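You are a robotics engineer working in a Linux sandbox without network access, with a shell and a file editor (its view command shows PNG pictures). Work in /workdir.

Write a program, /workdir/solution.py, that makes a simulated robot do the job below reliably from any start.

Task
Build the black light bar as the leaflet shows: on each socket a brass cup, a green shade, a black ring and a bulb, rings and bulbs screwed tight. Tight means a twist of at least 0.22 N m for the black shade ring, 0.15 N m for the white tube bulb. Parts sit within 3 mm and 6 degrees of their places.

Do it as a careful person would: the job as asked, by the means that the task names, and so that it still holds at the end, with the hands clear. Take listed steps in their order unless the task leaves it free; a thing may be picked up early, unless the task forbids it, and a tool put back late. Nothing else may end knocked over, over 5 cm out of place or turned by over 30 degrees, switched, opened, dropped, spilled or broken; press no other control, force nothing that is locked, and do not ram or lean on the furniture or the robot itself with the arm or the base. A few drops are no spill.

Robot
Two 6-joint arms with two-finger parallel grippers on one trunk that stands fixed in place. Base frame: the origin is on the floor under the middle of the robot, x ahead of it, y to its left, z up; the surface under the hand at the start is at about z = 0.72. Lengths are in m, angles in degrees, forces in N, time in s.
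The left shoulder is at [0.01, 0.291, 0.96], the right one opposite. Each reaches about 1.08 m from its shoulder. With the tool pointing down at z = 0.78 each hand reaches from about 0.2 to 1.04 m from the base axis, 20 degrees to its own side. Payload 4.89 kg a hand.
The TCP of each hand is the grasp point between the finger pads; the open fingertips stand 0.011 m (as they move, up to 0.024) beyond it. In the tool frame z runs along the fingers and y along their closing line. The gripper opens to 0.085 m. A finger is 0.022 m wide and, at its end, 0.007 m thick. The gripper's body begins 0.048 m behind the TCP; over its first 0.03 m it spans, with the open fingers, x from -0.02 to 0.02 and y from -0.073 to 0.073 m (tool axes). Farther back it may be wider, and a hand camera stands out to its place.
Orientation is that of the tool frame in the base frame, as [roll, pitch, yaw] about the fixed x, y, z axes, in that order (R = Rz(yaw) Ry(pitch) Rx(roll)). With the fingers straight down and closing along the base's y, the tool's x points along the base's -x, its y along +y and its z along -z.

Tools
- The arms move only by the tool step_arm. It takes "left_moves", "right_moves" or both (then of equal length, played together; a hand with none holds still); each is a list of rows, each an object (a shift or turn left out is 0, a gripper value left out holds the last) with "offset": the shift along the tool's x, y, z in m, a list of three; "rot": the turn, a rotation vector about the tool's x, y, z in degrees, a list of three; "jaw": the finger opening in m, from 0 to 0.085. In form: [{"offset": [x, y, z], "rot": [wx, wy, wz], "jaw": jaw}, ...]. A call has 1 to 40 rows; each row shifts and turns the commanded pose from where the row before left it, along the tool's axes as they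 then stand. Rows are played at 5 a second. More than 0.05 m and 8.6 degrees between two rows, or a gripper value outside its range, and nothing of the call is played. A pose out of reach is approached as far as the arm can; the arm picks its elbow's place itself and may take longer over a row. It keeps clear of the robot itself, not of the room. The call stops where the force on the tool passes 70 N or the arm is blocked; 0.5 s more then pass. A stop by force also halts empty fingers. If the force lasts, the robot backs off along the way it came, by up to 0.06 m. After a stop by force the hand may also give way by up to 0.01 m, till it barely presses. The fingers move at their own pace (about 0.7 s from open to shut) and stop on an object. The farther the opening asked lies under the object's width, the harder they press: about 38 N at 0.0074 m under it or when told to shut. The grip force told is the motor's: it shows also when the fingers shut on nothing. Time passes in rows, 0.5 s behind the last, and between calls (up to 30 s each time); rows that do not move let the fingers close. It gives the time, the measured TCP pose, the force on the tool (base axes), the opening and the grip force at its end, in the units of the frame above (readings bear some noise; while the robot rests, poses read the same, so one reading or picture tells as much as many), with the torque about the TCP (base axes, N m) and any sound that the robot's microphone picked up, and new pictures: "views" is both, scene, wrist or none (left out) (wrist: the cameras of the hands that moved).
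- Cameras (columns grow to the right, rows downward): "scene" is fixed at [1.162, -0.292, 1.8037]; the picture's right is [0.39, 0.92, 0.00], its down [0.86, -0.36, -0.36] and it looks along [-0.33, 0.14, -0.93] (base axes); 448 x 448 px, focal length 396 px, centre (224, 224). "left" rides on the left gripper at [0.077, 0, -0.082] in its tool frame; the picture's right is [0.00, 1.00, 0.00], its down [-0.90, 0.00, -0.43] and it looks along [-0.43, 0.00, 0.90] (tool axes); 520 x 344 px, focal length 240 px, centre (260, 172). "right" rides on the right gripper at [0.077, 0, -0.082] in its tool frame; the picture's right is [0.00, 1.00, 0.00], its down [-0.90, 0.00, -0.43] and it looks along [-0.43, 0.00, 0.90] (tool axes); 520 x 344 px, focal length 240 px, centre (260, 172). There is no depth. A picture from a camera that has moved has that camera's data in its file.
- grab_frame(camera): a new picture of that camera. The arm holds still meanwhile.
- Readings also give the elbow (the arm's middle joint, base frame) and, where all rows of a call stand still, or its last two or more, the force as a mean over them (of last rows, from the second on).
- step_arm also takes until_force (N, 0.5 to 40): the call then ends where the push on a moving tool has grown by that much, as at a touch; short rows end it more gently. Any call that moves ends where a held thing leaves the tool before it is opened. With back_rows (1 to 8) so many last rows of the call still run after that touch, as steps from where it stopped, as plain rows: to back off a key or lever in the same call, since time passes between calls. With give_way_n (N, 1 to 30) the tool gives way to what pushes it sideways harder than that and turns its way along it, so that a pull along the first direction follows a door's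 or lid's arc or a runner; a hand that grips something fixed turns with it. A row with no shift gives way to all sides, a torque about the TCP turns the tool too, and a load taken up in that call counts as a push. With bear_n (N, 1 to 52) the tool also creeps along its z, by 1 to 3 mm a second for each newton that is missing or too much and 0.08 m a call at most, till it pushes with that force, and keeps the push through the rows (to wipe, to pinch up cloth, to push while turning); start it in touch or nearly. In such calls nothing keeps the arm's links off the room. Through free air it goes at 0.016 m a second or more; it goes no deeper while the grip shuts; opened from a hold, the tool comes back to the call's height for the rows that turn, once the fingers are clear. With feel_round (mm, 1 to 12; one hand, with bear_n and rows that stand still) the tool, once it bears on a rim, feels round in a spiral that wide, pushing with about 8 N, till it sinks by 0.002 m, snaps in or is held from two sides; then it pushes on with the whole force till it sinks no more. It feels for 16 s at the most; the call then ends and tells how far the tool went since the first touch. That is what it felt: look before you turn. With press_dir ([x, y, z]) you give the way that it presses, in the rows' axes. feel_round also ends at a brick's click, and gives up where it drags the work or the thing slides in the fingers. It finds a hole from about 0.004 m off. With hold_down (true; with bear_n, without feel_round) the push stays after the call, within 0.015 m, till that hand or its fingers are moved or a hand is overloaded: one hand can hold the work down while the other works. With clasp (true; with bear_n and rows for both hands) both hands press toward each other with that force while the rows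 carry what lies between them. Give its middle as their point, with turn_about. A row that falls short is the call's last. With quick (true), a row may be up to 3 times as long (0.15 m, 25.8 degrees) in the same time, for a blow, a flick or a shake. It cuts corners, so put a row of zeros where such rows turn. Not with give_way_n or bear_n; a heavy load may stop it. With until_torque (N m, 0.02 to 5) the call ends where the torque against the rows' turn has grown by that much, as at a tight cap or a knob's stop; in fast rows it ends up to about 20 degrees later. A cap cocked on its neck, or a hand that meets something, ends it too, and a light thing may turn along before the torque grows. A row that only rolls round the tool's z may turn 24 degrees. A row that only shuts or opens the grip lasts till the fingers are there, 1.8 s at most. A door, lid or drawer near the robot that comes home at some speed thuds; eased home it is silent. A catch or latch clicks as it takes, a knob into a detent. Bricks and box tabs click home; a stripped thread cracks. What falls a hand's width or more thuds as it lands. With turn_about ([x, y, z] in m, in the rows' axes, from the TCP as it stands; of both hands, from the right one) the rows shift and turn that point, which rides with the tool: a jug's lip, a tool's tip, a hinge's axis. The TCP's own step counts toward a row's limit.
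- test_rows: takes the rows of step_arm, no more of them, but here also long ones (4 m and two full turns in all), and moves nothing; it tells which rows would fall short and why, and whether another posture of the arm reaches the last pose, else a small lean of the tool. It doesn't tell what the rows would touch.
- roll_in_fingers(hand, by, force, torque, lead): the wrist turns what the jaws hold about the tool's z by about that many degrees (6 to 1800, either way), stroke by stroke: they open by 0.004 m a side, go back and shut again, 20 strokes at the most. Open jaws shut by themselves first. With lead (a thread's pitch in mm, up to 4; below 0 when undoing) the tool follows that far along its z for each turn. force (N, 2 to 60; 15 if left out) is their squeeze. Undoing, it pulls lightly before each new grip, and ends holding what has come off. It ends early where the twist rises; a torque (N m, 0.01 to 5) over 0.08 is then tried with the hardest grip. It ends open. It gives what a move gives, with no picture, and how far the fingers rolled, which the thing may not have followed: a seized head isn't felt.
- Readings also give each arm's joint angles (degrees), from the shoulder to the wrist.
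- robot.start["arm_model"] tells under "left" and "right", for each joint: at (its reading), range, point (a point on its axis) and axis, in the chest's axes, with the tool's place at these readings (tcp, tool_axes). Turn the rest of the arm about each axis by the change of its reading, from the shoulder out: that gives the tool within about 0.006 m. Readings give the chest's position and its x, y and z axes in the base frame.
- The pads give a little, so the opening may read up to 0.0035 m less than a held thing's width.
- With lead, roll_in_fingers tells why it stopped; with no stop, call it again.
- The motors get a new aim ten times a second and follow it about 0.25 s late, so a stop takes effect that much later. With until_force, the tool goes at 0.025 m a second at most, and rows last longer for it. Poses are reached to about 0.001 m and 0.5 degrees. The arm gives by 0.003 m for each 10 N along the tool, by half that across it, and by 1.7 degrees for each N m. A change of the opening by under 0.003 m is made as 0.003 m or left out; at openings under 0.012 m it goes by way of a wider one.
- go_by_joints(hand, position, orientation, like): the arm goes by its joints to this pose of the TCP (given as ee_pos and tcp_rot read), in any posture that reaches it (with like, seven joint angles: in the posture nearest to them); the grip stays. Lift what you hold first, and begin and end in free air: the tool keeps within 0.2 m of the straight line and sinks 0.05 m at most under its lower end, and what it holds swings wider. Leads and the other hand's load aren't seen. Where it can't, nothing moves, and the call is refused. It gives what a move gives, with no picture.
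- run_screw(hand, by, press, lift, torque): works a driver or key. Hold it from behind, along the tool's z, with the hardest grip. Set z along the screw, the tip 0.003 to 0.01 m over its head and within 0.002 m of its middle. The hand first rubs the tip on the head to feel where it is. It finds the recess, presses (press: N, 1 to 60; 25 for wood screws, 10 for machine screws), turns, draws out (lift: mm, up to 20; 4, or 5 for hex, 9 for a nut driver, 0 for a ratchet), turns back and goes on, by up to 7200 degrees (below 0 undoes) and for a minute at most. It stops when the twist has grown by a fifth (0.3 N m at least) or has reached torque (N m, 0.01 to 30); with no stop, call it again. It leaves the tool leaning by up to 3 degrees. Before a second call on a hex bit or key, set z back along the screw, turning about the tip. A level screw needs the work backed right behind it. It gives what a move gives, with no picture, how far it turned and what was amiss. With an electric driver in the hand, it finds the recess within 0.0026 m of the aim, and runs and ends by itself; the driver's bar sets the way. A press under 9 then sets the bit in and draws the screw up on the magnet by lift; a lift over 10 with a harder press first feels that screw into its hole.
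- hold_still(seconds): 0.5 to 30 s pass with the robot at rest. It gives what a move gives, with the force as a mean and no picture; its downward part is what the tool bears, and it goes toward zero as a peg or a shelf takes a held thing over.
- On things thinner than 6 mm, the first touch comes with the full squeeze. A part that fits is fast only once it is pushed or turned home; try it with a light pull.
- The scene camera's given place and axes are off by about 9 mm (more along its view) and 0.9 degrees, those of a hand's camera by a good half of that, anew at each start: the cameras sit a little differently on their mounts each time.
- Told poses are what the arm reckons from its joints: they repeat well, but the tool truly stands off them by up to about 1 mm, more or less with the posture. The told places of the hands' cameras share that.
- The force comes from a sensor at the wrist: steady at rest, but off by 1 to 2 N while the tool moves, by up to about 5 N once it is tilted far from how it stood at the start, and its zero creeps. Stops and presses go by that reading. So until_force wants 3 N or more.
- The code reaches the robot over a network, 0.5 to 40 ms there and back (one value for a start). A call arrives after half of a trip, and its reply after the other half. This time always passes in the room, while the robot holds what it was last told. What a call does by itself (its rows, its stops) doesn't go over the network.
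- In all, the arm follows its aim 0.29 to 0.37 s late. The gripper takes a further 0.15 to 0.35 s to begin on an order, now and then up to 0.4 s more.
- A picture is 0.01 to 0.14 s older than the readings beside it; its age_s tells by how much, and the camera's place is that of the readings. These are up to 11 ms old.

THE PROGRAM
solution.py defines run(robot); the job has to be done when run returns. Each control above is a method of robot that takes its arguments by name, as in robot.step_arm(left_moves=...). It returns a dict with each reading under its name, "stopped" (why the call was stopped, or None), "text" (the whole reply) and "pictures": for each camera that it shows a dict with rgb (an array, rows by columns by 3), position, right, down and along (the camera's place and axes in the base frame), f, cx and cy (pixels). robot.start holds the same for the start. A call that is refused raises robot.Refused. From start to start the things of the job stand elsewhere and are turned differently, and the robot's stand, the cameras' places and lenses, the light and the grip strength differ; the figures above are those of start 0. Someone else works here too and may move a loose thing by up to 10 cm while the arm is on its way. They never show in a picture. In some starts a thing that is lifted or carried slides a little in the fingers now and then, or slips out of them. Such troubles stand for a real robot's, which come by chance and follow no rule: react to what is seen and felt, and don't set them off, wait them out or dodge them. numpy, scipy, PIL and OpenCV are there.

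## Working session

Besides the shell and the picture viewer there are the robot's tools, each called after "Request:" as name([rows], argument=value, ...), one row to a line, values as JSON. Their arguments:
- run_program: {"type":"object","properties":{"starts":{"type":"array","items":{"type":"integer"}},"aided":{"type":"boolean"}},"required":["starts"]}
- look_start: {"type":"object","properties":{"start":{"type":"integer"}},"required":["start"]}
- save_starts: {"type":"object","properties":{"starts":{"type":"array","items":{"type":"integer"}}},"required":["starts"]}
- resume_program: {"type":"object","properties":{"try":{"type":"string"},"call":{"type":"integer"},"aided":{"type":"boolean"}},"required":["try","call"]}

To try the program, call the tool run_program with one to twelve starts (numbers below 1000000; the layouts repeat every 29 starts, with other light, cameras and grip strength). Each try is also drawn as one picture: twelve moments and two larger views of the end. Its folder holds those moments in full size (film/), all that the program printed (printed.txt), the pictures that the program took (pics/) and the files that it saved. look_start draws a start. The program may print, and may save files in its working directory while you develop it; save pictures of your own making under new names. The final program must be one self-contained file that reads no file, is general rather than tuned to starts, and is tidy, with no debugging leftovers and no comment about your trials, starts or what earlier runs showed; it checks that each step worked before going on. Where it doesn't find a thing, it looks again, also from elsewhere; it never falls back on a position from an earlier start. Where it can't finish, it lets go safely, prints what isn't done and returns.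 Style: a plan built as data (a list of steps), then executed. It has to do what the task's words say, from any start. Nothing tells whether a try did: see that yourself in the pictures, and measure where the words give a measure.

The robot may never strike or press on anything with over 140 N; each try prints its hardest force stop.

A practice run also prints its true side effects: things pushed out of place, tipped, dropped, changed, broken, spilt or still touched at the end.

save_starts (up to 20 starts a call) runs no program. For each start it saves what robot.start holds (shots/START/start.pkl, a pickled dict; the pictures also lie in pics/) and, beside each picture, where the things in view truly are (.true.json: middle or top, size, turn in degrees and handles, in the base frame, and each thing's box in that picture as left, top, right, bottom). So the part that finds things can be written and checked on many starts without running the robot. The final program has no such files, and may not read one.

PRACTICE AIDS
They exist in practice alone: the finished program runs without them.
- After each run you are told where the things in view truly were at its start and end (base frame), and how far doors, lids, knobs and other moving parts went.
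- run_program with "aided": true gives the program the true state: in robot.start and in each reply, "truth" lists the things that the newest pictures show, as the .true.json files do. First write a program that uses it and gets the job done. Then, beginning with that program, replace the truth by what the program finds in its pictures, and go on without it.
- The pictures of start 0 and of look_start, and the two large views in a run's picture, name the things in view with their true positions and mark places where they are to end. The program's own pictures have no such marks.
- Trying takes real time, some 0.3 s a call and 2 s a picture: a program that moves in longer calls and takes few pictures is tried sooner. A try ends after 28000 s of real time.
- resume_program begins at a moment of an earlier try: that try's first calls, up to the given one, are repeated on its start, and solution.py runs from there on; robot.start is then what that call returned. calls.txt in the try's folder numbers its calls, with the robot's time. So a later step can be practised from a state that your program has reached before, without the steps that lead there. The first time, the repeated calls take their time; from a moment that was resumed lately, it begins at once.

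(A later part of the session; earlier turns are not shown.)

```bash
cd /workdir && wc -l src/*.py && cat src/a_shapes.py src/b_arm.py
```

```text
   295 src/a_shapes.py
   248 src/b_arm.py
   339 src/c_plan.py
   322 src/d_vision.py
   183 src/e_hand.py
   350 src/f_survey.py
   289 src/g_job.py
  2026 total
"""Build the three-light bar: on every socket a cup, a shade, a ring and a bulb.

The hand cameras, calibrated on the sockets, show where everything is. Grasps and
paths are chosen against a model of the room, parts are seated by feel, and every
step is checked before the next.
Lengths are in metres, angles in degrees, poses are 4x4 matrices in the base frame.
"""

from copy import copy
from dataclasses import dataclass, field
from itertools import combinations, islice, permutations, product
from typing import NamedTuple

import cv2
import numpy as np
from scipy.spatial.transform import Rotation

X, Y, Z = np.eye(3)
TABLE = 0.72
SOCKETS = (-0.15, 0.0, 0.15)
SOCKET_TOP = 0.074
BLOCK_HOLES = (-0.085, 0.0, 0.085)


class Trouble(Exception):
    """A step did not go as planned."""


# --------------------------------------------------------------------------- poses

def unit(vectors):
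    return vectors / np.maximum(np.linalg.norm(vectors, axis=-1, keepdims=True), 1e-12)


def frame(axes=np.eye(3), origin=(0.0, 0.0, 0.0)):
    axes, origin = np.asarray(axes, float), np.asarray(origin, float)
    pose = np.zeros(np.broadcast_shapes(axes.shape[:-2], origin.shape[:-1]) + (4, 4))
    pose[..., :3, :3], pose[..., :3, 3], pose[..., 3, 3] = axes, origin, 1.0
    return pose


def shift(offset):
    return frame(origin=offset)


def turn(axis, degrees):
    return frame(Rotation.from_rotvec(np.multiply.outer(np.radians(degrees), axis)).as_matrix())


def place(pose, points):
    """Points given in the pose's frame, in the outer frame."""
    return np.asarray(points) @ pose[:3, :3].T + pose[:3, 3]


def local(pose, points):
    """Points given in the outer frame, in the pose's frame."""
    return (np.asarray(points) - pose[:3, 3]) @ pose[:3, :3]


def angle(a, b):
    return np.degrees(np.arccos(np.clip(unit(a) @ unit(b), -1.0, 1.0)))


def swing(a, b):
    """The shortest turn that takes direction a to direction b."""
    return turn(unit(np.cross(a, b)), angle(a, b))


def about(point, motion):
    return shift(point) @ motion @ shift(-np.asarray(point))


def gap(a, b):
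    """Distance and angle between two poses."""
    turned = Rotation.from_matrix(a[:3, :3].T @ b[:3, :3]).magnitude()
    return np.linalg.norm(a[:3, 3] - b[:3, 3]), np.degrees(turned)


# -------------------------------------------------------------------------- shapes

# How the inner side of an edge differs from its outer side, as weights on log(r, g, b).
BRIGHT = np.array([1.0, 1.0, 1.0]) / 3
DARK = -BRIGHT
WARM = np.array([0.6, 0.0, -0.6])
EITHER = np.zeros(3)


class Edges(NamedTuple):
    """Points on edges, with the edge's run, its outer side and its colour step."""
    points: np.ndarray
    runs: np.ndarray
    outs: np.ndarray
    cues: np.ndarray

    @staticmethod
    def join(pieces):
        return Edges(*(np.concatenate([np.broadcast_to(p[i], p[0].shape) for p in pieces]) for i in range(4)))

    def only(self, which):
        return Edges(*(column[which] for column in self))


def spokes(angles):
    return np.stack([np.cos(angles), np.sin(angles), np.zeros_like(angles)], -1)


def circle_edges(radius, height, side, cue):
    radial = spokes(np.linspace(0, 2 * np.pi, 48, endpoint=False))
    return radius * radial + height * Z, np.cross(Z, radial), side * radial, cue


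class Lathe:
    """A solid of revolution about z; outer runs up its outside, inner back down its inside."""

    CELL = 0.0005

    def __init__(self, outer, inner, cue, circles=(), at=(0, 0, 0)):
        self.outer, self.cue, self.at = np.array(outer, float), cue, np.array(at, float)
        self.circles = [circle_edges(*circle) for circle in circles]
        section = np.array(list(outer) + list(inner), float)
        self.corner = np.array([-0.02, section[:, 1].min() - 0.03])
        size = np.ceil((section.max(0) + 0.03 - self.corner) / self.CELL).astype(int)
        section[section[:, 0] == 0, 0] = self.corner[0]
        solid = np.zeros(size[::-1], np.uint8)
        cv2.fillPoly(solid, [np.rint((section - self.corner) / self.CELL).astype(np.int32)], 1)
        outside, inside = (cv2.distanceTransform(m, cv2.DIST_L2, cv2.DIST_MASK_PRECISE) for m in (1 - solid, solid))
        self.field = (outside - np.maximum(inside - 1, 0)).T * self.CELL

    def distance(self, points):
        points = points - self.at
        cell = (np.stack([np.hypot(points[..., 0], points[..., 1]), points[..., 2]], -1) - self.corner) / self.CELL
        inside = np.clip(cell, 0, np.array(self.field.shape) - 1)
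        index = np.rint(inside).astype(int)
        near, beyond = self.field[index[..., 0], index[..., 1]], np.linalg.norm(cell - inside, axis=-1) * self.CELL
        return np.where(beyond > 0, np.hypot(near + beyond * 0.8, beyond * 0.6), near)

    def edges(self, eye):
        eye = eye - self.at
        runs = np.diff(self.outer, axis=0)
        normals = np.vstack([(0, -1), unit(runs[:, ::-1] * (1, -1)), (0, 1)])
        pieces = list(self.circles)
        for (radius, height), below, above in zip(self.outer, normals, normals[1:]):
            if below[0] * above[1] > below[1] * above[0]:
                points, along, radial, _ = circle_edges(radius, height, 1, self.cue)
                faces = [n[0] * radial + n[1] * Z for n in (below, above)]
                front = [((eye - points) * face).sum(1) > 0 for face in faces]
                rim = front[0] != front[1]
                pieces.append((points[rim], along[rim], (faces[0] + faces[1])[rim], self.cue))
        bearing, away = np.arctan2(eye[1], eye[0]), max(np.hypot(eye[0], eye[1]), 1e-9)
        for start, run, (out, up) in zip(self.outer, runs, normals[1:]):
            cosine = (start[0] - up / out * (eye[2] - start[1])) / away
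            if abs(cosine) < 1:
                count = int(np.hypot(*run) / 0.003) + 1
                rings = start + run * ((np.arange(count) + 0.5) / count)[:, None]
                for radial in spokes(bearing + np.arccos(cosine) * np.array([1, -1])):
                    pieces.append((rings[:, :1] * radial + rings[:, 1:] * Z, run[0] * radial + run[1] * Z,
                                   out * radial + up * Z, self.cue))
        edges = Edges.join(pieces)
        return edges._replace(points=edges.points + self.at)


class Box:
    """A box; its edges are its outline as seen from the eye, and the circles on its top."""

    def __init__(self, half, pose, cue=None, holes=()):
        self.half, self.pose, self.cue, self.holes = np.array(half, float), pose, cue, holes

    def distance(self, points):
        over = np.abs(local(self.pose, points)) - self.half
        return np.linalg.norm(np.maximum(over, 0), axis=-1) + np.minimum(over.max(-1), 0)

    def edges(self, eye):
        eye, axes = local(self.pose, eye), np.eye(3)
        pieces = [(np.zeros((0, 3)), X, X, EITHER)]
        for run in range(3 if self.cue is not None else 0):
            a, b = axes[run - 1], axes[run - 2]
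            along = np.arange(-self.half[run] + 0.006, self.half[run] - 0.005, 0.01)[:, None] * axes[run]
            for one, two in ((a, b), (a, -b), (-a, b), (-a, -b)):
                corner = (one + two) * self.half
                if ((eye - corner) @ one > 0) != ((eye - corner) @ two > 0):
                    pieces.append((corner + along, axes[run], one + two, self.cue))
        for centre, radius in self.holes:
            points, along, radial, cue = circle_edges(radius, self.half[2], 1, DARK)
            pieces.append(((points + centre)[::3], along[::3], radial[::3], cue))
        points, runs, outs, cues = Edges.join(pieces)
        return Edges(place(self.pose, points), runs @ self.pose[:3, :3].T, outs @ self.pose[:3, :3].T, cues)


def socket_shape(offset):
    return Lathe([(0.019, 0.025), (0.0188, 0.072), (0.018, SOCKET_TOP)],
                 [(0.0138, SOCKET_TOP), (0.0138, 0.052), (0, 0.052), (0, 0.025)],
                 BRIGHT, [(0.0138, SOCKET_TOP, -1, BRIGHT)], at=(offset, 0, 0))


class Kind(NamedTuple):
    """A sort of thing: its solids, its middle's height, its reach from there, its search grid."""
    solids: list
    middle: float
    size: float
    grid: float
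    turn_step: float


KINDS = {
    "cup": Kind([Lathe([(0.0265, 0.0008), (0.0266, 0.0243), (0.0253, 0.026)], [(0.0197, 0.026), (0.0197, 0)],
                       WARM, [(0.0197, 0.026, -1, EITHER), (0.0199, 0, -1, WARM)])], 0.013, 0.031, 0.0035, 15),
    "shade": Kind([Lathe([(0.038, 0), (0.052, 0.008), (0.0607, 0.02), (0.0626, 0.03), (0.0625, 0.043)],
                         [(0.06, 0.044), (0.06, 0.031), (0.057, 0.021), (0.049, 0.01), (0.037, 0.003),
                          (0.02, 0.003), (0.02, 0)],
                         EITHER, [(0.0598, 0.044, 1, BRIGHT), (0.0201, 0.0025, -1, BRIGHT)])], 0.022, 0.067, 0.007, 15),
    "ring": Kind([Lathe([(0.0272, 0.0005), (0.0272, 0.0154)], [(0.0192, 0.016), (0.0192, 0)],
                        DARK, [(0.0271, 0.0154, 1, EITHER), (0.0192, 0.0158, -1, EITHER), (0.0193, 0.0002, -1, DARK)])],
                 0.008, 0.029, 0.0035, 15),
    "bulb": Kind([Lathe([(0.009, 0.0012), (0.0126, 0.005), (0.0128, 0.024), (0.0138, 0.028), (0.0225, 0.046),
                         (0.0225, 0.087), (0.0154, 0.098), (0.0086, 0.1025)], [(0, 0.103), (0, 0)],
                        BRIGHT)], 0.0515, 0.054, 0.007, 18),
    "bar": Kind([Box((0.21, 0.05, 0.0125), shift((0, 0, 0.0125)))] + [socket_shape(s) for s in SOCKETS],
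                0.037, 0.22, 0.008, 4),
    "socket": Kind([socket_shape(0)], 0.05, 0.032, 0.0035, 360),
    "block": Kind([Box((0.125, 0.03, 0.012), shift((0, 0, 0.012)), WARM, [((h, 0, 0), 0.014) for h in BLOCK_HOLES])],
                  0.012, 0.13, 0.01, 6),
    "leaflet": Kind([Box((0.21, 0.151, 0.002), shift((0, -0.022, 0.133)) @ turn(X, 60.6), BRIGHT),
                     Box((0.21, 0.096, 0.002), shift((0, 0, 0.002))),
                     Box((0.14, 0.04, 0.08), shift((0, 0.05, 0.08)))], 0.133, 0.27, 0.016, 6),
}


@dataclass(eq=False)
class Thing:
    """A thing in the room. Its pose is at the middle of its foot, with z along its axis."""
    kind: str
    pose: np.ndarray
    proven: bool = False                        # whether a hand's camera has shown it well
    socket: int = None                          # the socket that it is on
    seated: bool = False                        # whether it sits there as it should
    refused: set = field(default_factory=set)   # the sockets whose thread doesn't take it
    rolled: float = 0.0                         # how far it has been screwed
    tight: bool = False

    @property
    def axis(self):
        return self.pose[:3, 2]

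    @property
    def middle(self):
        return place(self.pose, KINDS[self.kind].middle * Z)

    @property
    def dim(self):
        """Whether it is a black ring on the table, whose edges are too faint to know it by."""
        return self.kind == "ring" and self.middle[2] < TABLE + 0.03

    def distance(self, points):
        points = local(self.pose, points)
        return np.min([solid.distance(points) for solid in KINDS[self.kind].solids], axis=0)

    def edges(self, eye):
        """The edges that show from the eye, their outs square to the line of sight."""
        points, runs, outs, cues = Edges.join([s.edges(local(self.pose, eye)) for s in KINDS[self.kind].solids])
        points, runs, outs = place(self.pose, points), runs @ self.pose[:3, :3].T, outs @ self.pose[:3, :3].T
        across = unit(np.cross(runs, points - eye))
        if self.kind == "bulb" and self.pose[2, 3] > TABLE + 0.035:     # it may stand before a shade that is whiter
            cues = 0 * cues
        return Edges(points, runs, across * np.sign((across * outs).sum(1))[:, None], cues)

    def balls(self):
        """Centres and radii of balls that cover a part."""
        if self.kind == "bulb":
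            heights, radii = np.array([(0.012, 0.015), (0.032, 0.018), (0.05, 0.023), (0.066, 0.023), (0.081, 0.024)]).T
            return place(self.pose, heights[:, None] * Z), radii
        bands = {"cup": [(0.021, 0.006, 0.008), (0.021, 0.02, 0.008)], "ring": [(0.021, 0.008, 0.009)],
                 "shade": [(0.032, 0.009, 0.011), (0.048, 0.019, 0.012), (0.054, 0.036, 0.011)]}[self.kind]
        radial = spokes(np.linspace(0, 2 * np.pi, 14, endpoint=False))
        centres = np.concatenate([r * radial + h * Z for r, h, _ in bands])
        return place(self.pose, centres), np.repeat([b[2] for b in bands], len(radial))


def lying(kind):
    """The pose of a part that lies on its side on the table, with its middle over the origin."""
    height, tilt = {"bulb": (0.022, 93), "cup": (0.027, 90), "ring": (0.027, 90)}[kind]
    return shift((0, 0, TABLE + height)) @ turn(Y, tilt) @ shift(-KINDS[kind].middle * Z)


STANDING = shift(TABLE * Z)


def yawed(kind, rest, span=360):
    return turn(Z, np.arange(0.0, span, KINDS[kind].turn_step)) @ rest


def usual_rests(kind):
    """The poses in which a thing is laid out on the table."""
    if kind in ("block", "leaflet"):
        return yawed(kind, STANDING, 180 if kind == "block" else 360)
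    return yawed(kind, lying(kind)) if kind == "bulb" else STANDING[None]


# ----------------------------------------------------------------------- arm model

def finger_tip(jaw):
    """How far the fingertips stand beyond the TCP at this opening."""
    return np.sqrt(0.0571 ** 2 - (jaw / 2 - 0.005) ** 2) - 0.0325


def hand_balls(jaw):
    """Balls that cover the hand, in the tool frame: x, y, z, radius and the room that each needs."""
    face, tip = jaw / 2, finger_tip(jaw)
    finger = [(x, face + 0.0037, tip - back, 0.0037, 0.0012) for x in (-0.008, 0, 0.008) for back in (0.003, 0.011)]
    finger += [(x, face + 0.007, tip - 0.019, 0.0075, 0.0015) for x in (-0.005, 0.005)]
    finger += [(0, face + 0.011, tip - 0.033, 0.013, 0.002), (0, face + 0.015, tip - 0.05, 0.018, 0.0012),
               (0, 0.036 + 0.2 * jaw, -0.064, 0.021, 0.005), (0, 0.02, -0.069, 0.021, 0.002),
               (0, 0.038, -0.088, 0.026, 0.006)]
    body = [(0, 0, z, 0.042, 0.008) for z in (-0.105, -0.135, -0.17, -0.205)]
    lug = [(-0.04, 0, -0.098, 0.026, 0.004), (-0.035, 0, -0.125, 0.026, 0.004)]
    camera = [(0.077, 0, -0.092, 0.028, 0.006), (0.05, 0, -0.11, 0.018, 0.006)]
    return np.array(finger + [(x, -y, z, r, m) for x, y, z, r, m in finger] + body + lug + camera)


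class Arm:
    """Kinematics of one arm, elbow up. The left arm is the mirror image of the right one."""

    UPPER, FORE, INSET, LINK, REACH = 0.425, 0.392, 0.134, 0.1, 0.242
    LOW = np.array([-60, -80, 8, -40, 22, -171])
    HIGH = np.array([100, 100, 156, 235, 158, 171])
    PARKED = np.array([-30.0, -28.0, 120.0, 92.0, 90.0, -30.0])
    LONG_LINKS = 15     # so many of its balls cover the upper arm and the forearm

    def __init__(self, side, base):
        self.side, self.base = side, np.array(base, float)
        self.mirror = np.array([1.0, -1.0 if side == "left" else 1.0, 1.0])

    def joints(self, poses):
        """Joint angles for tool poses; a pose that is out of reach gives angles out of range."""
        axes = poses[..., :3, :3] * np.outer(self.mirror, self.mirror)
        x, z = axes[..., 0], axes[..., 2]
        wrist = (poses[..., :3, 3] - self.base) * self.mirror - self.REACH * z
        inset = np.minimum(self.INSET / np.hypot(wrist[..., 0], wrist[..., 1]), 1)
        q1 = np.arctan2(wrist[..., 1], wrist[..., 0]) - np.arcsin(inset)
        ahead = spokes(q1)
        inward = np.cross(Z, ahead)
        link = unit(np.cross(z, inward))
        end = wrist - self.LINK * link
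        out, up = (end * ahead).sum(-1), end[..., 2]
        bend = (out ** 2 + up ** 2 - self.UPPER ** 2 - self.FORE ** 2) / (2 * self.UPPER * self.FORE)
        q3 = np.where(inset < 1, np.arccos(np.clip(bend, -1, 1)), np.pi)
        q2 = np.arctan2(out, up) - np.arctan2(self.FORE * np.sin(q3), self.UPPER + self.FORE * np.cos(q3))
        q4 = q2 + q3 + np.arctan2(link[..., 2], (link * ahead).sum(-1))
        q5 = np.arccos(np.clip((z * inward).sum(-1), -1, 1))
        q6 = np.arctan2((np.cross(x, link) * z).sum(-1), -(link * x).sum(-1))
        return np.degrees(np.stack([q1, q2, q3, q4, q5, q6], -1))

    def skeleton(self, joints):
        """Tool poses, and the elbow, the forearm's end, the arm's inward side and the wrist link."""
        q1, q2, q3, q4, q5, q6 = (np.radians(joints[..., i, None]) for i in range(6))
        ahead = spokes(q1[..., 0])
        inward = np.cross(Z, ahead)
        elbow = self.UPPER * (np.sin(q2) * ahead + np.cos(q2) * Z)
        end = elbow + self.FORE * (np.sin(q2 + q3) * ahead + np.cos(q2 + q3) * Z)
        link = np.cos(q4 - q2 - q3) * ahead + np.sin(q4 - q2 - q3) * Z
        z = np.cos(q5) * inward + np.sin(q5) * np.cross(inward, link)
        x = -np.cos(q6) * link - np.sin(q6) * np.cross(z, link)
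        tcp = end + self.INSET * inward + self.LINK * link + self.REACH * z
        m = self.mirror
        axes = np.stack([x, np.cross(z, x), z], -1) * np.outer(m, m)
        return frame(axes, self.base + tcp * m), self.base + elbow * m, self.base + end * m, inward * m, link * m

    def tool(self, joints):
        return self.skeleton(joints)[0]

    def in_range(self, joints):
        return ((joints >= self.LOW) & (joints <= self.HIGH)).all(-1)

    def balls(self, joints, hand):
        """Centres of balls that cover arm and hand, their radii with the room they need, and the hand's room to its arm."""
        tool, elbow, end, inward, link = self.skeleton(joints)
        wrist = end + self.INSET * inward
        upper = [(0.4, 0.054, 0), (0.55, 0.054, 0), (0.7, 0.054, 0), (0.85, 0.054, 0.016), (0.97, 0.059, 0.023)]
        fore = [(0.14, 0.044, 0.018), (0.26, 0.044, 0.008)] + [(t, 0.044, 0) for t in (0.38, 0.5, 0.62, 0.74, 0.86)]
        arm = [(self.base + (elbow - self.base) * t + 0.138 * inward, *size) for t, *size in upper]
        arm += [(elbow + inward * v, 0.059, 0.011) for v in (0.02, 0.085)]
        arm += [(elbow + (end - elbow) * t + 0.007 * inward, *size) for t, *size in fore]
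        arm += [(end + inward * v, 0.048, bulge) for v, bulge in ((-0.013, 0.006), (0.025, 0.017), (0.09, 0.008))]
        arm += [(wrist + link * d, 0.047, 0.008) for d in (-0.015, 0.045, 0.1)]
        arm += [(wrist + link * self.LINK - 0.02 * tool[..., :3, 2], 0.046, 0.006)]
        carried = np.einsum("...ij,nj->...ni", tool[..., :3, :3], hand[:, :3]) + tool[..., None, :3, 3]
        links = np.stack([ball[0] for ball in arm], -2)
        radii, bulges = np.array([ball[1:] for ball in arm]).T      # the housings touch farther out than the tubes
        large = hand[:, 3] > 0.01
        apart = np.linalg.norm(carried[..., large, None, :] - links[..., None, :self.LONG_LINKS, :], axis=-1)
        own = (apart - hand[large, 3, None] - radii[:self.LONG_LINKS]).min((-1, -2)) - 0.02
        return np.concatenate([links, carried], -2), np.r_[radii + bulges + 0.004, hand[:, 3] + hand[:, 4]], own


class Room:
    """What is known of the room: the things on the table, the places to keep out of, and spots of bare table."""

    SQUEEZE = 0.003     # so much of the room that a ball needs may be given up, at a cost

    def __init__(self, arms):
        self.arms = arms
        self.things, self.bounds, self.spots = [], [], np.zeros((0, 3))
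        self.doubt = 0.02       # how far off their places may be, as long as the cameras aren't calibrated
        self.hitches = []       # tool poses on the way to which a hand met something unforeseen
        self.stand = [Box((0.15, 0.7, 0.4), shift((0.06, 0, 0.41))), Box((0.07, 0.04, 0.6), shift((0.03, 0, 1.4)))]
        self.idle = {a.side: [b.balls(b.PARKED, hand_balls(0.085))[:2] for b in arms if b is not a][0] for a in arms}

    def all(self, kind):
        return [thing for thing in self.things if thing.kind == kind]

    def without(self, thing):
        return [other for other in self.things if other is not thing]

    def loose(self, kind):
        return [thing for thing in self.all(kind) if not thing.seated]

    def seated(self, kind):
        return [thing for thing in self.all(kind) if thing.seated]

    def on_table(self):
        return [thing for thing in self.things if thing.kind in PARTS and thing.socket is None]

    def open_to(self, part):
        """The sockets that still need such a part and have not refused this one."""
        taken = {other.socket for other in self.all(part.kind) if other is not part}
        free = [socket for socket in range(len(SOCKETS)) if socket not in taken]
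        return [socket for socket in free if socket not in part.refused] or free

    def note_refusal(self, part):
        """The thread of its socket doesn't take this part; if that leaves it no socket, the earlier verdicts are doubted."""
        part.refused.add(part.socket)
        if part.refused.issuperset(self.open_to(part)):
            part.refused = {part.socket}

    @property
    def bar(self):
        return self.all("bar")[0]

    def seat(self, socket, height):
        """The upright pose on a socket's axis, this high over the table."""
        return self.bar.pose @ shift((SOCKETS[socket], 0, height))

    def move_bar(self, pose):
        """Put the bar somewhere else, with all that is on it."""
        motion = pose @ np.linalg.inv(self.bar.pose)
        for thing in self.things:
            if thing.kind == "bar" or thing.socket is not None:
                thing.pose = motion @ thing.pose

    def space(self, centres, radii, without=()):
        """The room left around balls, as far as 0.03 m."""
        room = np.minimum(centres[..., 2] - TABLE - radii, 0.03)
        radii = np.broadcast_to(radii, room.shape)
        for box in self.bounds:
            room = np.minimum(room, box.distance(centres) - radii)
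        for thing in self.things:
            if thing not in without:
                near = np.abs(centres - thing.middle).max(-1) < KINDS[thing.kind].size + radii + 0.03
                if near.any():
                    room[near] = np.minimum(room[near], thing.distance(centres[near]) - radii[near])
        return room

    def clearance(self, arm, joints, hand, without=()):
        """The least room around an arm in each of these postures; below zero where it would touch."""
        centres, radii, own = arm.balls(joints, hand)
        room = self.space(centres, radii + self.doubt, without).min(-1)
        bulky = radii > 0.03
        centres, radii = centres[..., bulky, :], radii[bulky]
        for box in self.stand:
            room = np.minimum(room, (box.distance(centres) - radii).min(-1))
        others, other_radii = self.idle[arm.side]
        others, other_radii = others[other_radii > 0.03], other_radii[other_radii > 0.03]
        squares = (centres ** 2).sum(-1)[..., None] + (others ** 2).sum(-1) - 2 * centres @ others.T
        apart = np.sqrt(np.maximum(squares, 0)) - radii[:, None] - other_radii
        return np.minimum(np.minimum(room, own), apart.min((-1, -2)) - 0.01)

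    def strain(self, arm, tracks, hand, without=()):
        """How awkward it is to pass through each row of tool poses; infinite where it can't be done."""
        joints = arm.joints(tracks)
        cost = np.full(len(tracks), np.inf)
        room, able = np.ones(tracks.shape[:2]), arm.in_range(joints).all(-1)
        for stage in range(tracks.shape[1]):
            if able.any():
                room[able, stage] = self.clearance(arm, joints[able, stage], hand, without)
                able &= room[:, stage] > -self.SQUEEZE
        q = joints[able]
        posture = (np.maximum(35 - q[..., 2], 0) / 25 + np.maximum(q[..., 2] - 140, 0) / 25
                   + np.maximum(np.abs(q[..., 4] - 90) - 35, 0) / 25 + (np.abs(q[..., 5]) / 170) ** 2 * 0.4)
        hemmed_in = np.maximum(1 - room[able, -1] / 0.014, 0)       # at the last pose, from which the arm travels on
        squeezed = np.maximum(-room[able].min(-1) / self.SQUEEZE, 0)
        cost[able] = posture.max(-1) + self.tightness(arm, q, hand, without) + 2 * hemmed_in + 3 * squeezed
        for hitch in self.hitches:
            cost += 3 * (np.abs(tracks - hitch) * (1, 1, 1, 12) < 0.35).all((-1, -2)).any(-1)
        return cost

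    def tightness(self, arm, joints, hand, without):
        """A cost that grows as anything but the table comes near the arm or the hand."""
        if not len(joints):
            return 0.0
        centres, radii, own = arm.balls(joints[:, 0], hand)
        room = self.space(centres, radii, without)
        by_table = (radii < 0.02) & (np.abs(room - (centres[..., 2] - TABLE - radii)) < 1e-9)
        wanted = np.where(radii > 0.03, 0.03, 0.008)
        return 2 * (np.maximum(1 - np.where(by_table, 1, room) / wanted, 0) ** 2).max(-1)

    def passable(self, arm, start, end, hand, without):
        """Whether the straight way in joint space keeps clear, with room to spare away from its ends."""
        way = np.linspace(start, end, int(np.abs(end - start).max() / 1.5) + 3)
        room = self.clearance(arm, way, hand, without)
        travel = np.linalg.norm(np.diff(arm.tool(way)[:, :3, 3], axis=0), axis=1)
        gone = np.r_[0, np.cumsum(travel)]
        need = np.minimum(np.minimum(room[0] + 0.1 * gone, room[-1] + 0.1 * (gone[-1] - gone)) - 0.002, 0.012)
        return bool((room >= need).all())

    def route(self, arm, start, end, hand, without=()):
        """Joint postures that lead from start to end, by the lowest free way that is found."""
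        def stops(joints):
            tool = arm.tool(joints)
            home = unit((arm.base - tool[:3, 3]) * (1, 1, 0))
            moves = [(up, back) for up in (0.025, 0.05, 0.08, 0.12, 0.18, 0.26) for back in (0, 0.04, 0.1, 0.2)]
            vias = arm.joints(shift([up * Z + back * home for up, back in moves]) @ tool)
            costs = np.array([up + 0.7 * back for up, back in moves])[arm.in_range(vias)]
            vias = vias[arm.in_range(vias)]
            roomy = self.clearance(arm, vias, hand, without) > 0.011 if len(vias) else []
            return [(0.0, joints)] + list(zip(costs[roomy], vias[roomy]))

        known = {}

        def free(a, b):
            key = (a.tobytes(), b.tobytes())
            if key not in known:
                known[key] = a is b or self.passable(arm, a, b, hand, without)
            return known[key]

        if free(start, end):
            return [start, end]
        pairs = sorted(((c + d, a, b) for c, a in stops(start) for d, b in stops(end)), key=lambda pair: pair[0])
        upright = [np.array([q1, -5, 85, 80, 90, (start[5] + end[5]) / 2]) for q1 in ((start[0] + end[0]) / 2, 10)]
        for middle in [[]] + [[via] for via in upright]:
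            for _, a, b in pairs:
                way = [start, a, *middle, b, end]
                if free(start, a) and free(b, end) and all(free(p, q) for p, q in zip(way, way[1:])):
                    return way
        raise Trouble(f"no free way for the {arm.side} arm")
```

```bash
cd /workdir && kill 7853; cat src/c_plan.py
```

```text
# ------------------------------------------------------------------ grasp planning

class Part(NamedTuple):
    """How a part is held and where it ends. Heights are those of its foot over the table."""
    width: float        # across the grip
    set_down: float     # where it comes to rest when put on its socket
    home: float         # where it is when the job is done
    pitch: float = 0.0  # of its thread, in mm
    twist: float = 0.0  # that it is tightened with, in N m

    @property
    def thread(self):
        """The turn that takes it from where it is set down to where it is home."""
        return (self.set_down - self.home) / self.pitch * 360_000


PARTS = {
    "cup": Part(0.054, 0.025, 0.025),
    "shade": Part(0.005, 0.051, 0.051),
    "ring": Part(0.0545, 0.063, 0.054, 3.0, 0.42),
    "bulb": Part(0.045, 0.0625, 0.0525, 3.6, 0.32),
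}
SCREWING = {"ring": 0.0075, "bulb": 0.054}   # the fingertips' height over the part's foot
BULB_BASE = 0.026                            # the width of a bulb's screw base
GRIP_SLACK = 0.0038                          # how far the opening may differ from the width of what it holds
SEAT_SLACK = 0.005                           # how far a height that is seen or felt may be off
STROKE_START = -60                           # the wrist's roll where screwing begins
STAGING = 2.5                                # what a stop on the table is reckoned to cost
HOVER = 0.085
SPINS = turn(Z, np.arange(0, 360, 6.0))


class Grasp(NamedTuple):
    """The tool's pose in a part's frame, the width that it holds, its opening on the way, and its cost."""
    pose: np.ndarray
    width: float
    opening: float
    cost: float

    @property
    def sets(self):
        """Whether a part that is held so can be set on a socket."""
        return self.pose[2, 2] < -0.4 and self.width != BULB_BASE


def grip_pose(width, pitch, height, depth, side=0.0):
    """The tool, pitched about its closing line, with its fingertips this far past a point of the part."""
    return shift((0, side, height)) @ turn(Y, 180 + pitch) @ shift((depth - finger_tip(width)) * Z)


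def grasps(kind, pose):
    """The ways to hold a part that rests in this pose, best first, each good at any spin about its axis."""
    part, upright, found = PARTS[kind], pose[2, 2] > 0.8, []

    def add(cost, *grip, width=part.width):
        held = grip_pose(width, *grip)
        found.append(Grasp(held, width, width + 0.0155, cost))
        if kind != "shade":
            found.append(Grasp(held, width, width + 0.008, cost + 0.6))

    if kind == "shade":
        for pitch, side in product((0, -12, 12, -24, 24), (0.061, -0.061)):
            add(abs(pitch) / 20, pitch, 0.037, 0.009, side)
    elif upright and kind == "bulb":
        for pitch in (36, -36, 43, -43, 50, -50, 57):       # steep enough to lay it down with
            add((abs(pitch) - 36) / 50, pitch, 0.072, 0.011)
    elif upright:
        for pitch in range(-42, 43, 7):
            lean, depth = np.radians(abs(pitch)), 0.0075 if abs(pitch) > 25 else 0.014 if kind == "cup" else 0.009
            tips = 0.0052 if kind == "cup" else 0.0032
            add((pitch / 25) ** 2 + abs(pitch) / 50, pitch, tips + depth * np.cos(lean) + 0.011 * np.sin(lean), depth)
    else:
        pitches = (36, 43, 50, 57, 64, 72, 81, 90, 102, 114, 124, 133, 142)
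        for pitch, sign, depth in product(pitches, (1, -1), (0.011, 0.0045)):
            cost = 0.3 * (sign < 0) + 0.8 * (depth < 0.01)
            if kind == "bulb":
                add(cost, sign * pitch, 0.068, depth)
                add(cost + 0.3, sign * pitch, 0.056, depth)
                add(cost + 0.9, sign * pitch, 0.078, depth)
                add(cost + 2.0, sign * pitch, 0.013, depth, width=BULB_BASE)
            else:
                add(cost, sign * pitch, KINDS[kind].middle, depth)
    return sorted(found, key=lambda grasp: grasp.cost)


def way_out(tools):
    """The steepest way up that keeps a part between the fingers."""
    closing = tools[..., :3, 1]
    return unit(Z - closing * closing[..., 2:])


def table_tracks(tools):
    """Tool poses on the way between a part on the table and the hover over it."""
    return np.stack([shift(way_out(tools) * rise) @ tools for rise in (0, 0.02, 0.045, HOVER)], 1)


def socket_tracks(kind, tools):
    """Tool poses on the way between a part set down on its socket and the hover over it."""
    top = SOCKET_TOP - PARTS[kind].set_down + 0.015
    return np.stack([shift(rise * Z) @ tools for rise in (0, top / 2, top)], 1)


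def release_opening(kind):
    return PARTS[kind].width + 0.009


class Move(NamedTuple):
    """One carry: who takes what how, and where the tool is at the pick and at the set-down."""
    cost: float
    arm: Arm
    thing: Thing
    grasp: Grasp
    pick: np.ndarray
    drop: np.ndarray
    socket: int = None


def cheapest(moves):
    return min((move for move in moves if move and np.isfinite(move.cost)), key=lambda move: move.cost, default=None)


class Planner:
    """Chooses carries and screwing postures that are in reach and clear of everything."""

    def __init__(self, room):
        self.room = room

    def picks(self, arm, poses, grasp, without):
        """For each pose of a part on the table: the cost of taking it with this grasp, and the tool's pose."""
        tools = poses[:, None] @ SPINS @ grasp.pose
        cost = np.where((tools[..., 2, 2] < -0.5) & (np.abs(tools[..., 2, 1]) < 0.62), 5 * tools[..., 2, 1] ** 2, np.inf)
        able = np.isfinite(cost)
        cost[able] += self.room.strain(arm, table_tracks(tools[able]), hand_balls(grasp.opening), without)
        best = np.arange(len(poses)), cost.argmin(1)
        return cost[best] + grasp.cost, tools[best]

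    def pick(self, arm, thing, grasp):
        cost, tools = self.picks(arm, thing.pose[None], grasp, (thing,))
        return cost[0], tools[0]

    def set_on(self, arm, thing, hold, socket, like=None):
        """The cost and the tool's pose for setting a part on a socket, the tool being at hold in the part's frame."""
        tools = self.room.seat(socket, PARTS[thing.kind].set_down) @ SPINS @ hold
        cost = self.room.strain(arm, socket_tracks(thing.kind, tools), hand_balls(release_opening(thing.kind)), (thing,))
        if like is not None:
            cost += np.array([gap(like, tool)[1] for tool in tools]) / 60
        return cost.min(), tools[cost.argmin()]

    def best_socket(self, arm, thing, hold, sockets):
        """Of these sockets the easiest, the tool's pose there, and the mean cost of all; None if none is in reach."""
        options = [(*self.set_on(arm, thing, hold, socket), socket) for socket in sockets]
        cost, drop, socket = min(options, key=lambda option: option[0], default=(np.inf, None, None))
        if np.isfinite(cost):
            return socket, drop, max(cost, np.mean([min(option[0], 2 * STAGING) for option in options]))
        return None

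    def direct(self, thing, sockets):
        """The best single carry of a part to one of these sockets, with a grasp that suits the others too; or None."""
        best = None
        for grasp in grasps(thing.kind, thing.pose):
            if best and grasp.cost > best.cost:
                break
            for arm in self.room.arms if grasp.sets else ():
                taking, pick = self.pick(arm, thing, grasp)
                goal = np.isfinite(taking) and self.best_socket(arm, thing, grasp.pose, sockets)
                if goal:
                    socket, drop, setting = goal
                    best = cheapest([best, Move(taking + setting, arm, thing, grasp, pick, drop, socket)])
        return best

    def free_rests(self, thing, count=40):
        """Poses in which a part could rest on open places of the table."""
        spots, others = self.room.spots, self.room.without(thing) + self.room.bounds
        room = np.min([other.distance(spots + (TABLE + 0.015) * Z) for other in others], axis=0)
        chosen = []
        for index in np.argsort(-room):
            if room[index] > KINDS[thing.kind].size + 0.01 and len(chosen) < count:
                if all(np.linalg.norm(spots[index] - spot) > 0.055 for spot in chosen):
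                    chosen.append(spots[index])
        return (shift(np.reshape(chosen, (-1, 1, 3))) @ usual_rests(thing.kind)).reshape(-1, 4, 4)

    def onward(self, thing, rests, sockets):
        """What it would cost to bring a part from each of these resting poses to one of the sockets."""
        cost = np.full(len(rests), np.inf)
        for arm in self.room.arms if len(rests) else ():
            ways = [(self.best_socket(arm, thing, grasp.pose, sockets), grasp) for grasp in grasps(thing.kind, rests[0])
                    if grasp.sets and grasp.cost < 0.7]
            ways = [(goal[2], grasp) for goal, grasp in ways if goal]
            for setting, grasp in sorted(ways, key=lambda way: way[0] + way[1].cost)[:4]:
                cost = np.minimum(cost, setting + self.picks(arm, rests, grasp, (thing,))[0])
        return cost

    def aside(self, thing, sockets=(), later=None):
        """The best carry of a part to another place on the table, from where it can later go to one of the sockets."""
        rests, moves = self.free_rests(thing), []
        extra = np.linalg.norm(rests[:, :3, 3] - thing.middle, axis=1)
        if sockets:
            extra += (later or self).onward(thing, rests, sockets)
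        best = np.argsort(extra)[:min(np.isfinite(extra).sum(), 150)]
        for arm in self.room.arms if len(best) else ():
            ways = [(*self.pick(arm, thing, grasp), grasp) for grasp in grasps(thing.kind, thing.pose)]
            for taking, pick, grasp in sorted(ways, key=lambda way: way[0])[:8]:
                if np.isfinite(taking):
                    cost, drops = self.picks(arm, rests[best], grasp, (thing,))
                    cost += extra[best] - grasp.cost
                    moves.append(Move(STAGING + taking + cost.min(), arm, thing, grasp, pick, drops[cost.argmin()]))
        return cheapest(moves)

    def shared_out(self, parts, sockets):
        """Share the parts out among the sockets at the least cost: each with its socket and its carry, if it has one."""
        moves = {(part, socket): self.direct(part, [socket]) for part in parts for socket in sockets}
        cost = {key: min(move.cost, 2 * STAGING) if move else 2 * STAGING for key, move in moves.items()}
        order = min(permutations(sockets, len(parts)), key=lambda order: sum(cost[key] for key in zip(parts, order)))
        return [(part, [socket], moves[part, socket]) for part, socket in zip(parts, order)]

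    def next_move(self, kind):
        """The next carry that brings a part of this kind nearer to a socket. One that sits wrongly comes first."""
        room = self.room
        parts = [part for part in room.loose(kind) if part.socket is not None][:1] or room.loose(kind)
        if not parts:
            raise Trouble(f"a {kind} is missing")
        if kind == "bulb":      # which socket's thread takes a bulb shows only when it is set in
            options = [(part, room.open_to(part), self.direct(part, room.open_to(part))) for part in parts]
        else:
            options = self.shared_out(parts, room.open_to(parts[0]))
        for part, sockets, move in sorted(options, key=lambda option: option[2].cost if option[2] else np.inf):
            if not move or move.cost > STAGING + 1:
                move = cheapest([move, self.aside(part, sockets)])
            if move:
                return move
        move = cheapest(self.aside(other) for other in room.on_table()
                        if any(0 < np.linalg.norm(other.middle - part.middle) < 0.12 for part in parts))
        if not move:
            raise Trouble(f"no {kind} can be reached")
        return move

    def early_move(self):
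        """A carry that takes a part from where the shades, once they are on, would bar the way to it; or None."""
        room = copy(self.room)
        room.things = [thing for thing in room.things if thing.kind != "shade"]
        room.things += [Thing("shade", room.seat(socket, PARTS["shade"].home)) for socket in range(len(SOCKETS))]
        later, parts = Planner(room), room.loose("ring") + room.loose("bulb")
        for part in parts:
            cost = np.inf
            for grasp, arm in product(grasps(part.kind, part.pose), room.arms):
                if cost > STAGING:
                    cost = min(cost, later.picks(arm, part.pose[None], grasp, parts)[0][0] - grasp.cost / 2)
            move = self.aside(part, [1], later) if cost > STAGING else None
            if move and move.cost < cost + 2 * STAGING:
                return move
        return None

    def over_socket(self, thing, arms):
        """The arm and the tool's pose for screwing a part: along its axis, or leaning a little to gain reach."""
        part, height, options = PARTS[thing.kind], thing.pose[2, 3] - self.room.bar.pose[2, 3], []
        for arm in arms:
            hand = hand_balls(part.width + 0.008)
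            tool = self.room.seat(thing.socket, height) @ grip_pose(part.width, 0, SCREWING[thing.kind], 0)
            outward = unit((tool[:3, 3] - arm.base) * (1, 1, 0))
            for lean in (0, 1.5, 3, 4.5, 6):
                tools = about(tool[:3, 3], turn(np.cross(outward, Z), lean)) @ tool @ SPINS
                tracks = np.stack([shift(rise * Z) @ tools for rise in (part.home - height, 0, 0.035)], 1)
                joints = arm.joints(tracks)
                if arm.in_range(joints).all(-1).any():
                    roll = joints[:, 0, 5]
                    cost = self.room.strain(arm, tracks[np.abs(roll) < 130], hand, (thing,)).max()
                    options.append((cost + lean / 2, arm, tools[np.abs(roll - STROKE_START).argmin()]))
        cost, arm, tool = min(options, key=lambda option: option[0], default=(np.inf, None, None))
        if not np.isfinite(cost):
            raise Trouble(f"the {thing.kind} on socket {thing.socket + 1} can't be reached from above")
        return arm, tool

    def kept(self, move, before):
        """The same carry for a part that has turned out to be a little off its former pose, or None if it won't do."""
        thing, hand = move.thing, hand_balls(move.grasp.opening)
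        pick = thing.pose @ np.linalg.inv(before) @ move.pick
        strain = self.room.strain(move.arm, table_tracks(pick[None]), hand, (thing,))[0]
        return move._replace(pick=pick) if strain < move.cost + 1 else None

    def set_down(self, arm, thing, holds):
        """The tool's pose for laying a held part on the table near by, by the first of these holds that allows it."""
        rests = self.free_rests(thing)
        for grasp in holds:
            cost, tools = self.picks(arm, rests, grasp, (thing,))
            if np.isfinite(cost).any():
                return tools[(cost + 3 * np.linalg.norm(rests[:, :3, 3] - thing.middle, axis=1)).argmin()]
        raise Trouble(f"there is no place to put the {thing.kind} down")

    def viewpoints(self, hand, target, distance):
        """Tool poses, well clear of everything, from which a hand's camera looks at a point; and their costs."""
        leans = np.array([turn(Y, 180 + pitch) @ turn(X, roll) for pitch in (-20, 0, 20, 40) for roll in (-20, 0, 20)])
        tools = (SPINS[::3, None] @ leans).reshape(-1, 4, 4)
        tools = shift(target - tools[:, :3, :3] @ place(hand.camera, distance * Z)) @ tools
        tools = tools[(tools @ hand.camera)[:, 2, 2] < -0.72]
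        cost = self.room.strain(hand.arm, tools[:, None], hand.balls())
        tools, cost = tools[np.isfinite(cost)], cost[np.isfinite(cost)]
        roomy = self.room.clearance(hand.arm, hand.arm.joints(tools), hand.balls()) > 0.029
        return tools[roomy], cost[roomy]

    def vantage(self, hands, target, distance=0.3, unlike=None):
        """The hand and the tool's pose for an easy slanting view of a point, unlike a given view if need be; or None."""
        views = []
        for hand in hands:
            for tool, cost in zip(*self.viewpoints(hand, target, distance)):
                sight = (tool @ hand.camera)[:3, 2]
                cost += abs(angle(sight, -Z) - 25) / 40 - (angle(sight, target - unlike.eye) / 40 if unlike else 0)
                views.append((cost, hand, tool))
        return min(views, key=lambda view: view[0])[1:] if views else None

    def calibration_views(self, hand):
        """Tool poses that show the sockets from near and far, and from directions as different as may be."""
        tops = np.array([self.room.seat(socket, SOCKET_TOP + 0.003)[:3, 3] for socket in range(len(SOCKETS))])
        chosen = []
        for socket, distance in ((0, 0.2), (2, 0.2), (1, 0.2), (0, 0.32), (2, 0.32), (1, 0.32), (1, 0.26)):
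            tools, cost = self.viewpoints(hand, tops[socket], distance)
            hidden = np.array([(~hand.sight(tool).shows(tops, self.room.all("leaflet"))).sum() for tool in tools])
            novelty = np.array([min([gap(other, tool)[1] for other in chosen] + [90]) for tool in tools])
            if (hidden < 2).any():
                chosen.append(tools[np.where(hidden < 2, np.sqrt(novelty) - cost - hidden, -np.inf).argmax()])
        return sorted(chosen, key=lambda tool: hand.arm.joints(tool)[5])

    def socket_view(self, hand, hover, socket):
        """A pose near the hover from which the camera sees the socket past the part in the hand."""
        rim = place(self.room.seat(socket, SOCKET_TOP), 0.019 * spokes(np.arange(12) * np.pi / 6))
        offsets = np.array([away * way + up * Z for away in (0.03, 0.06, 0.09) for up in (0.01, 0.04, 0.07)
                            for way in spokes(np.arange(8) * np.pi / 4)])
        tools = shift(offsets) @ hover
        joints = hand.arm.joints(tools)
        able = hand.arm.in_range(joints)
        able[able] = self.room.clearance(hand.arm, joints[able], hand.balls(), (hand.held,)) > 0.008
        others = [thing for thing in self.room.things if thing is not hand.held and thing.kind != "bar"]

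        def merit(index):
            held = Thing(hand.held.kind, tools[index] @ np.linalg.inv(hand.hold))
            return hand.sight(tools[index]).shows(rim, others + [held], 0.002).mean() - 2 * np.linalg.norm(offsets[index])

        return tools[max(np.flatnonzero(able), key=merit)] if able.any() else hover
```

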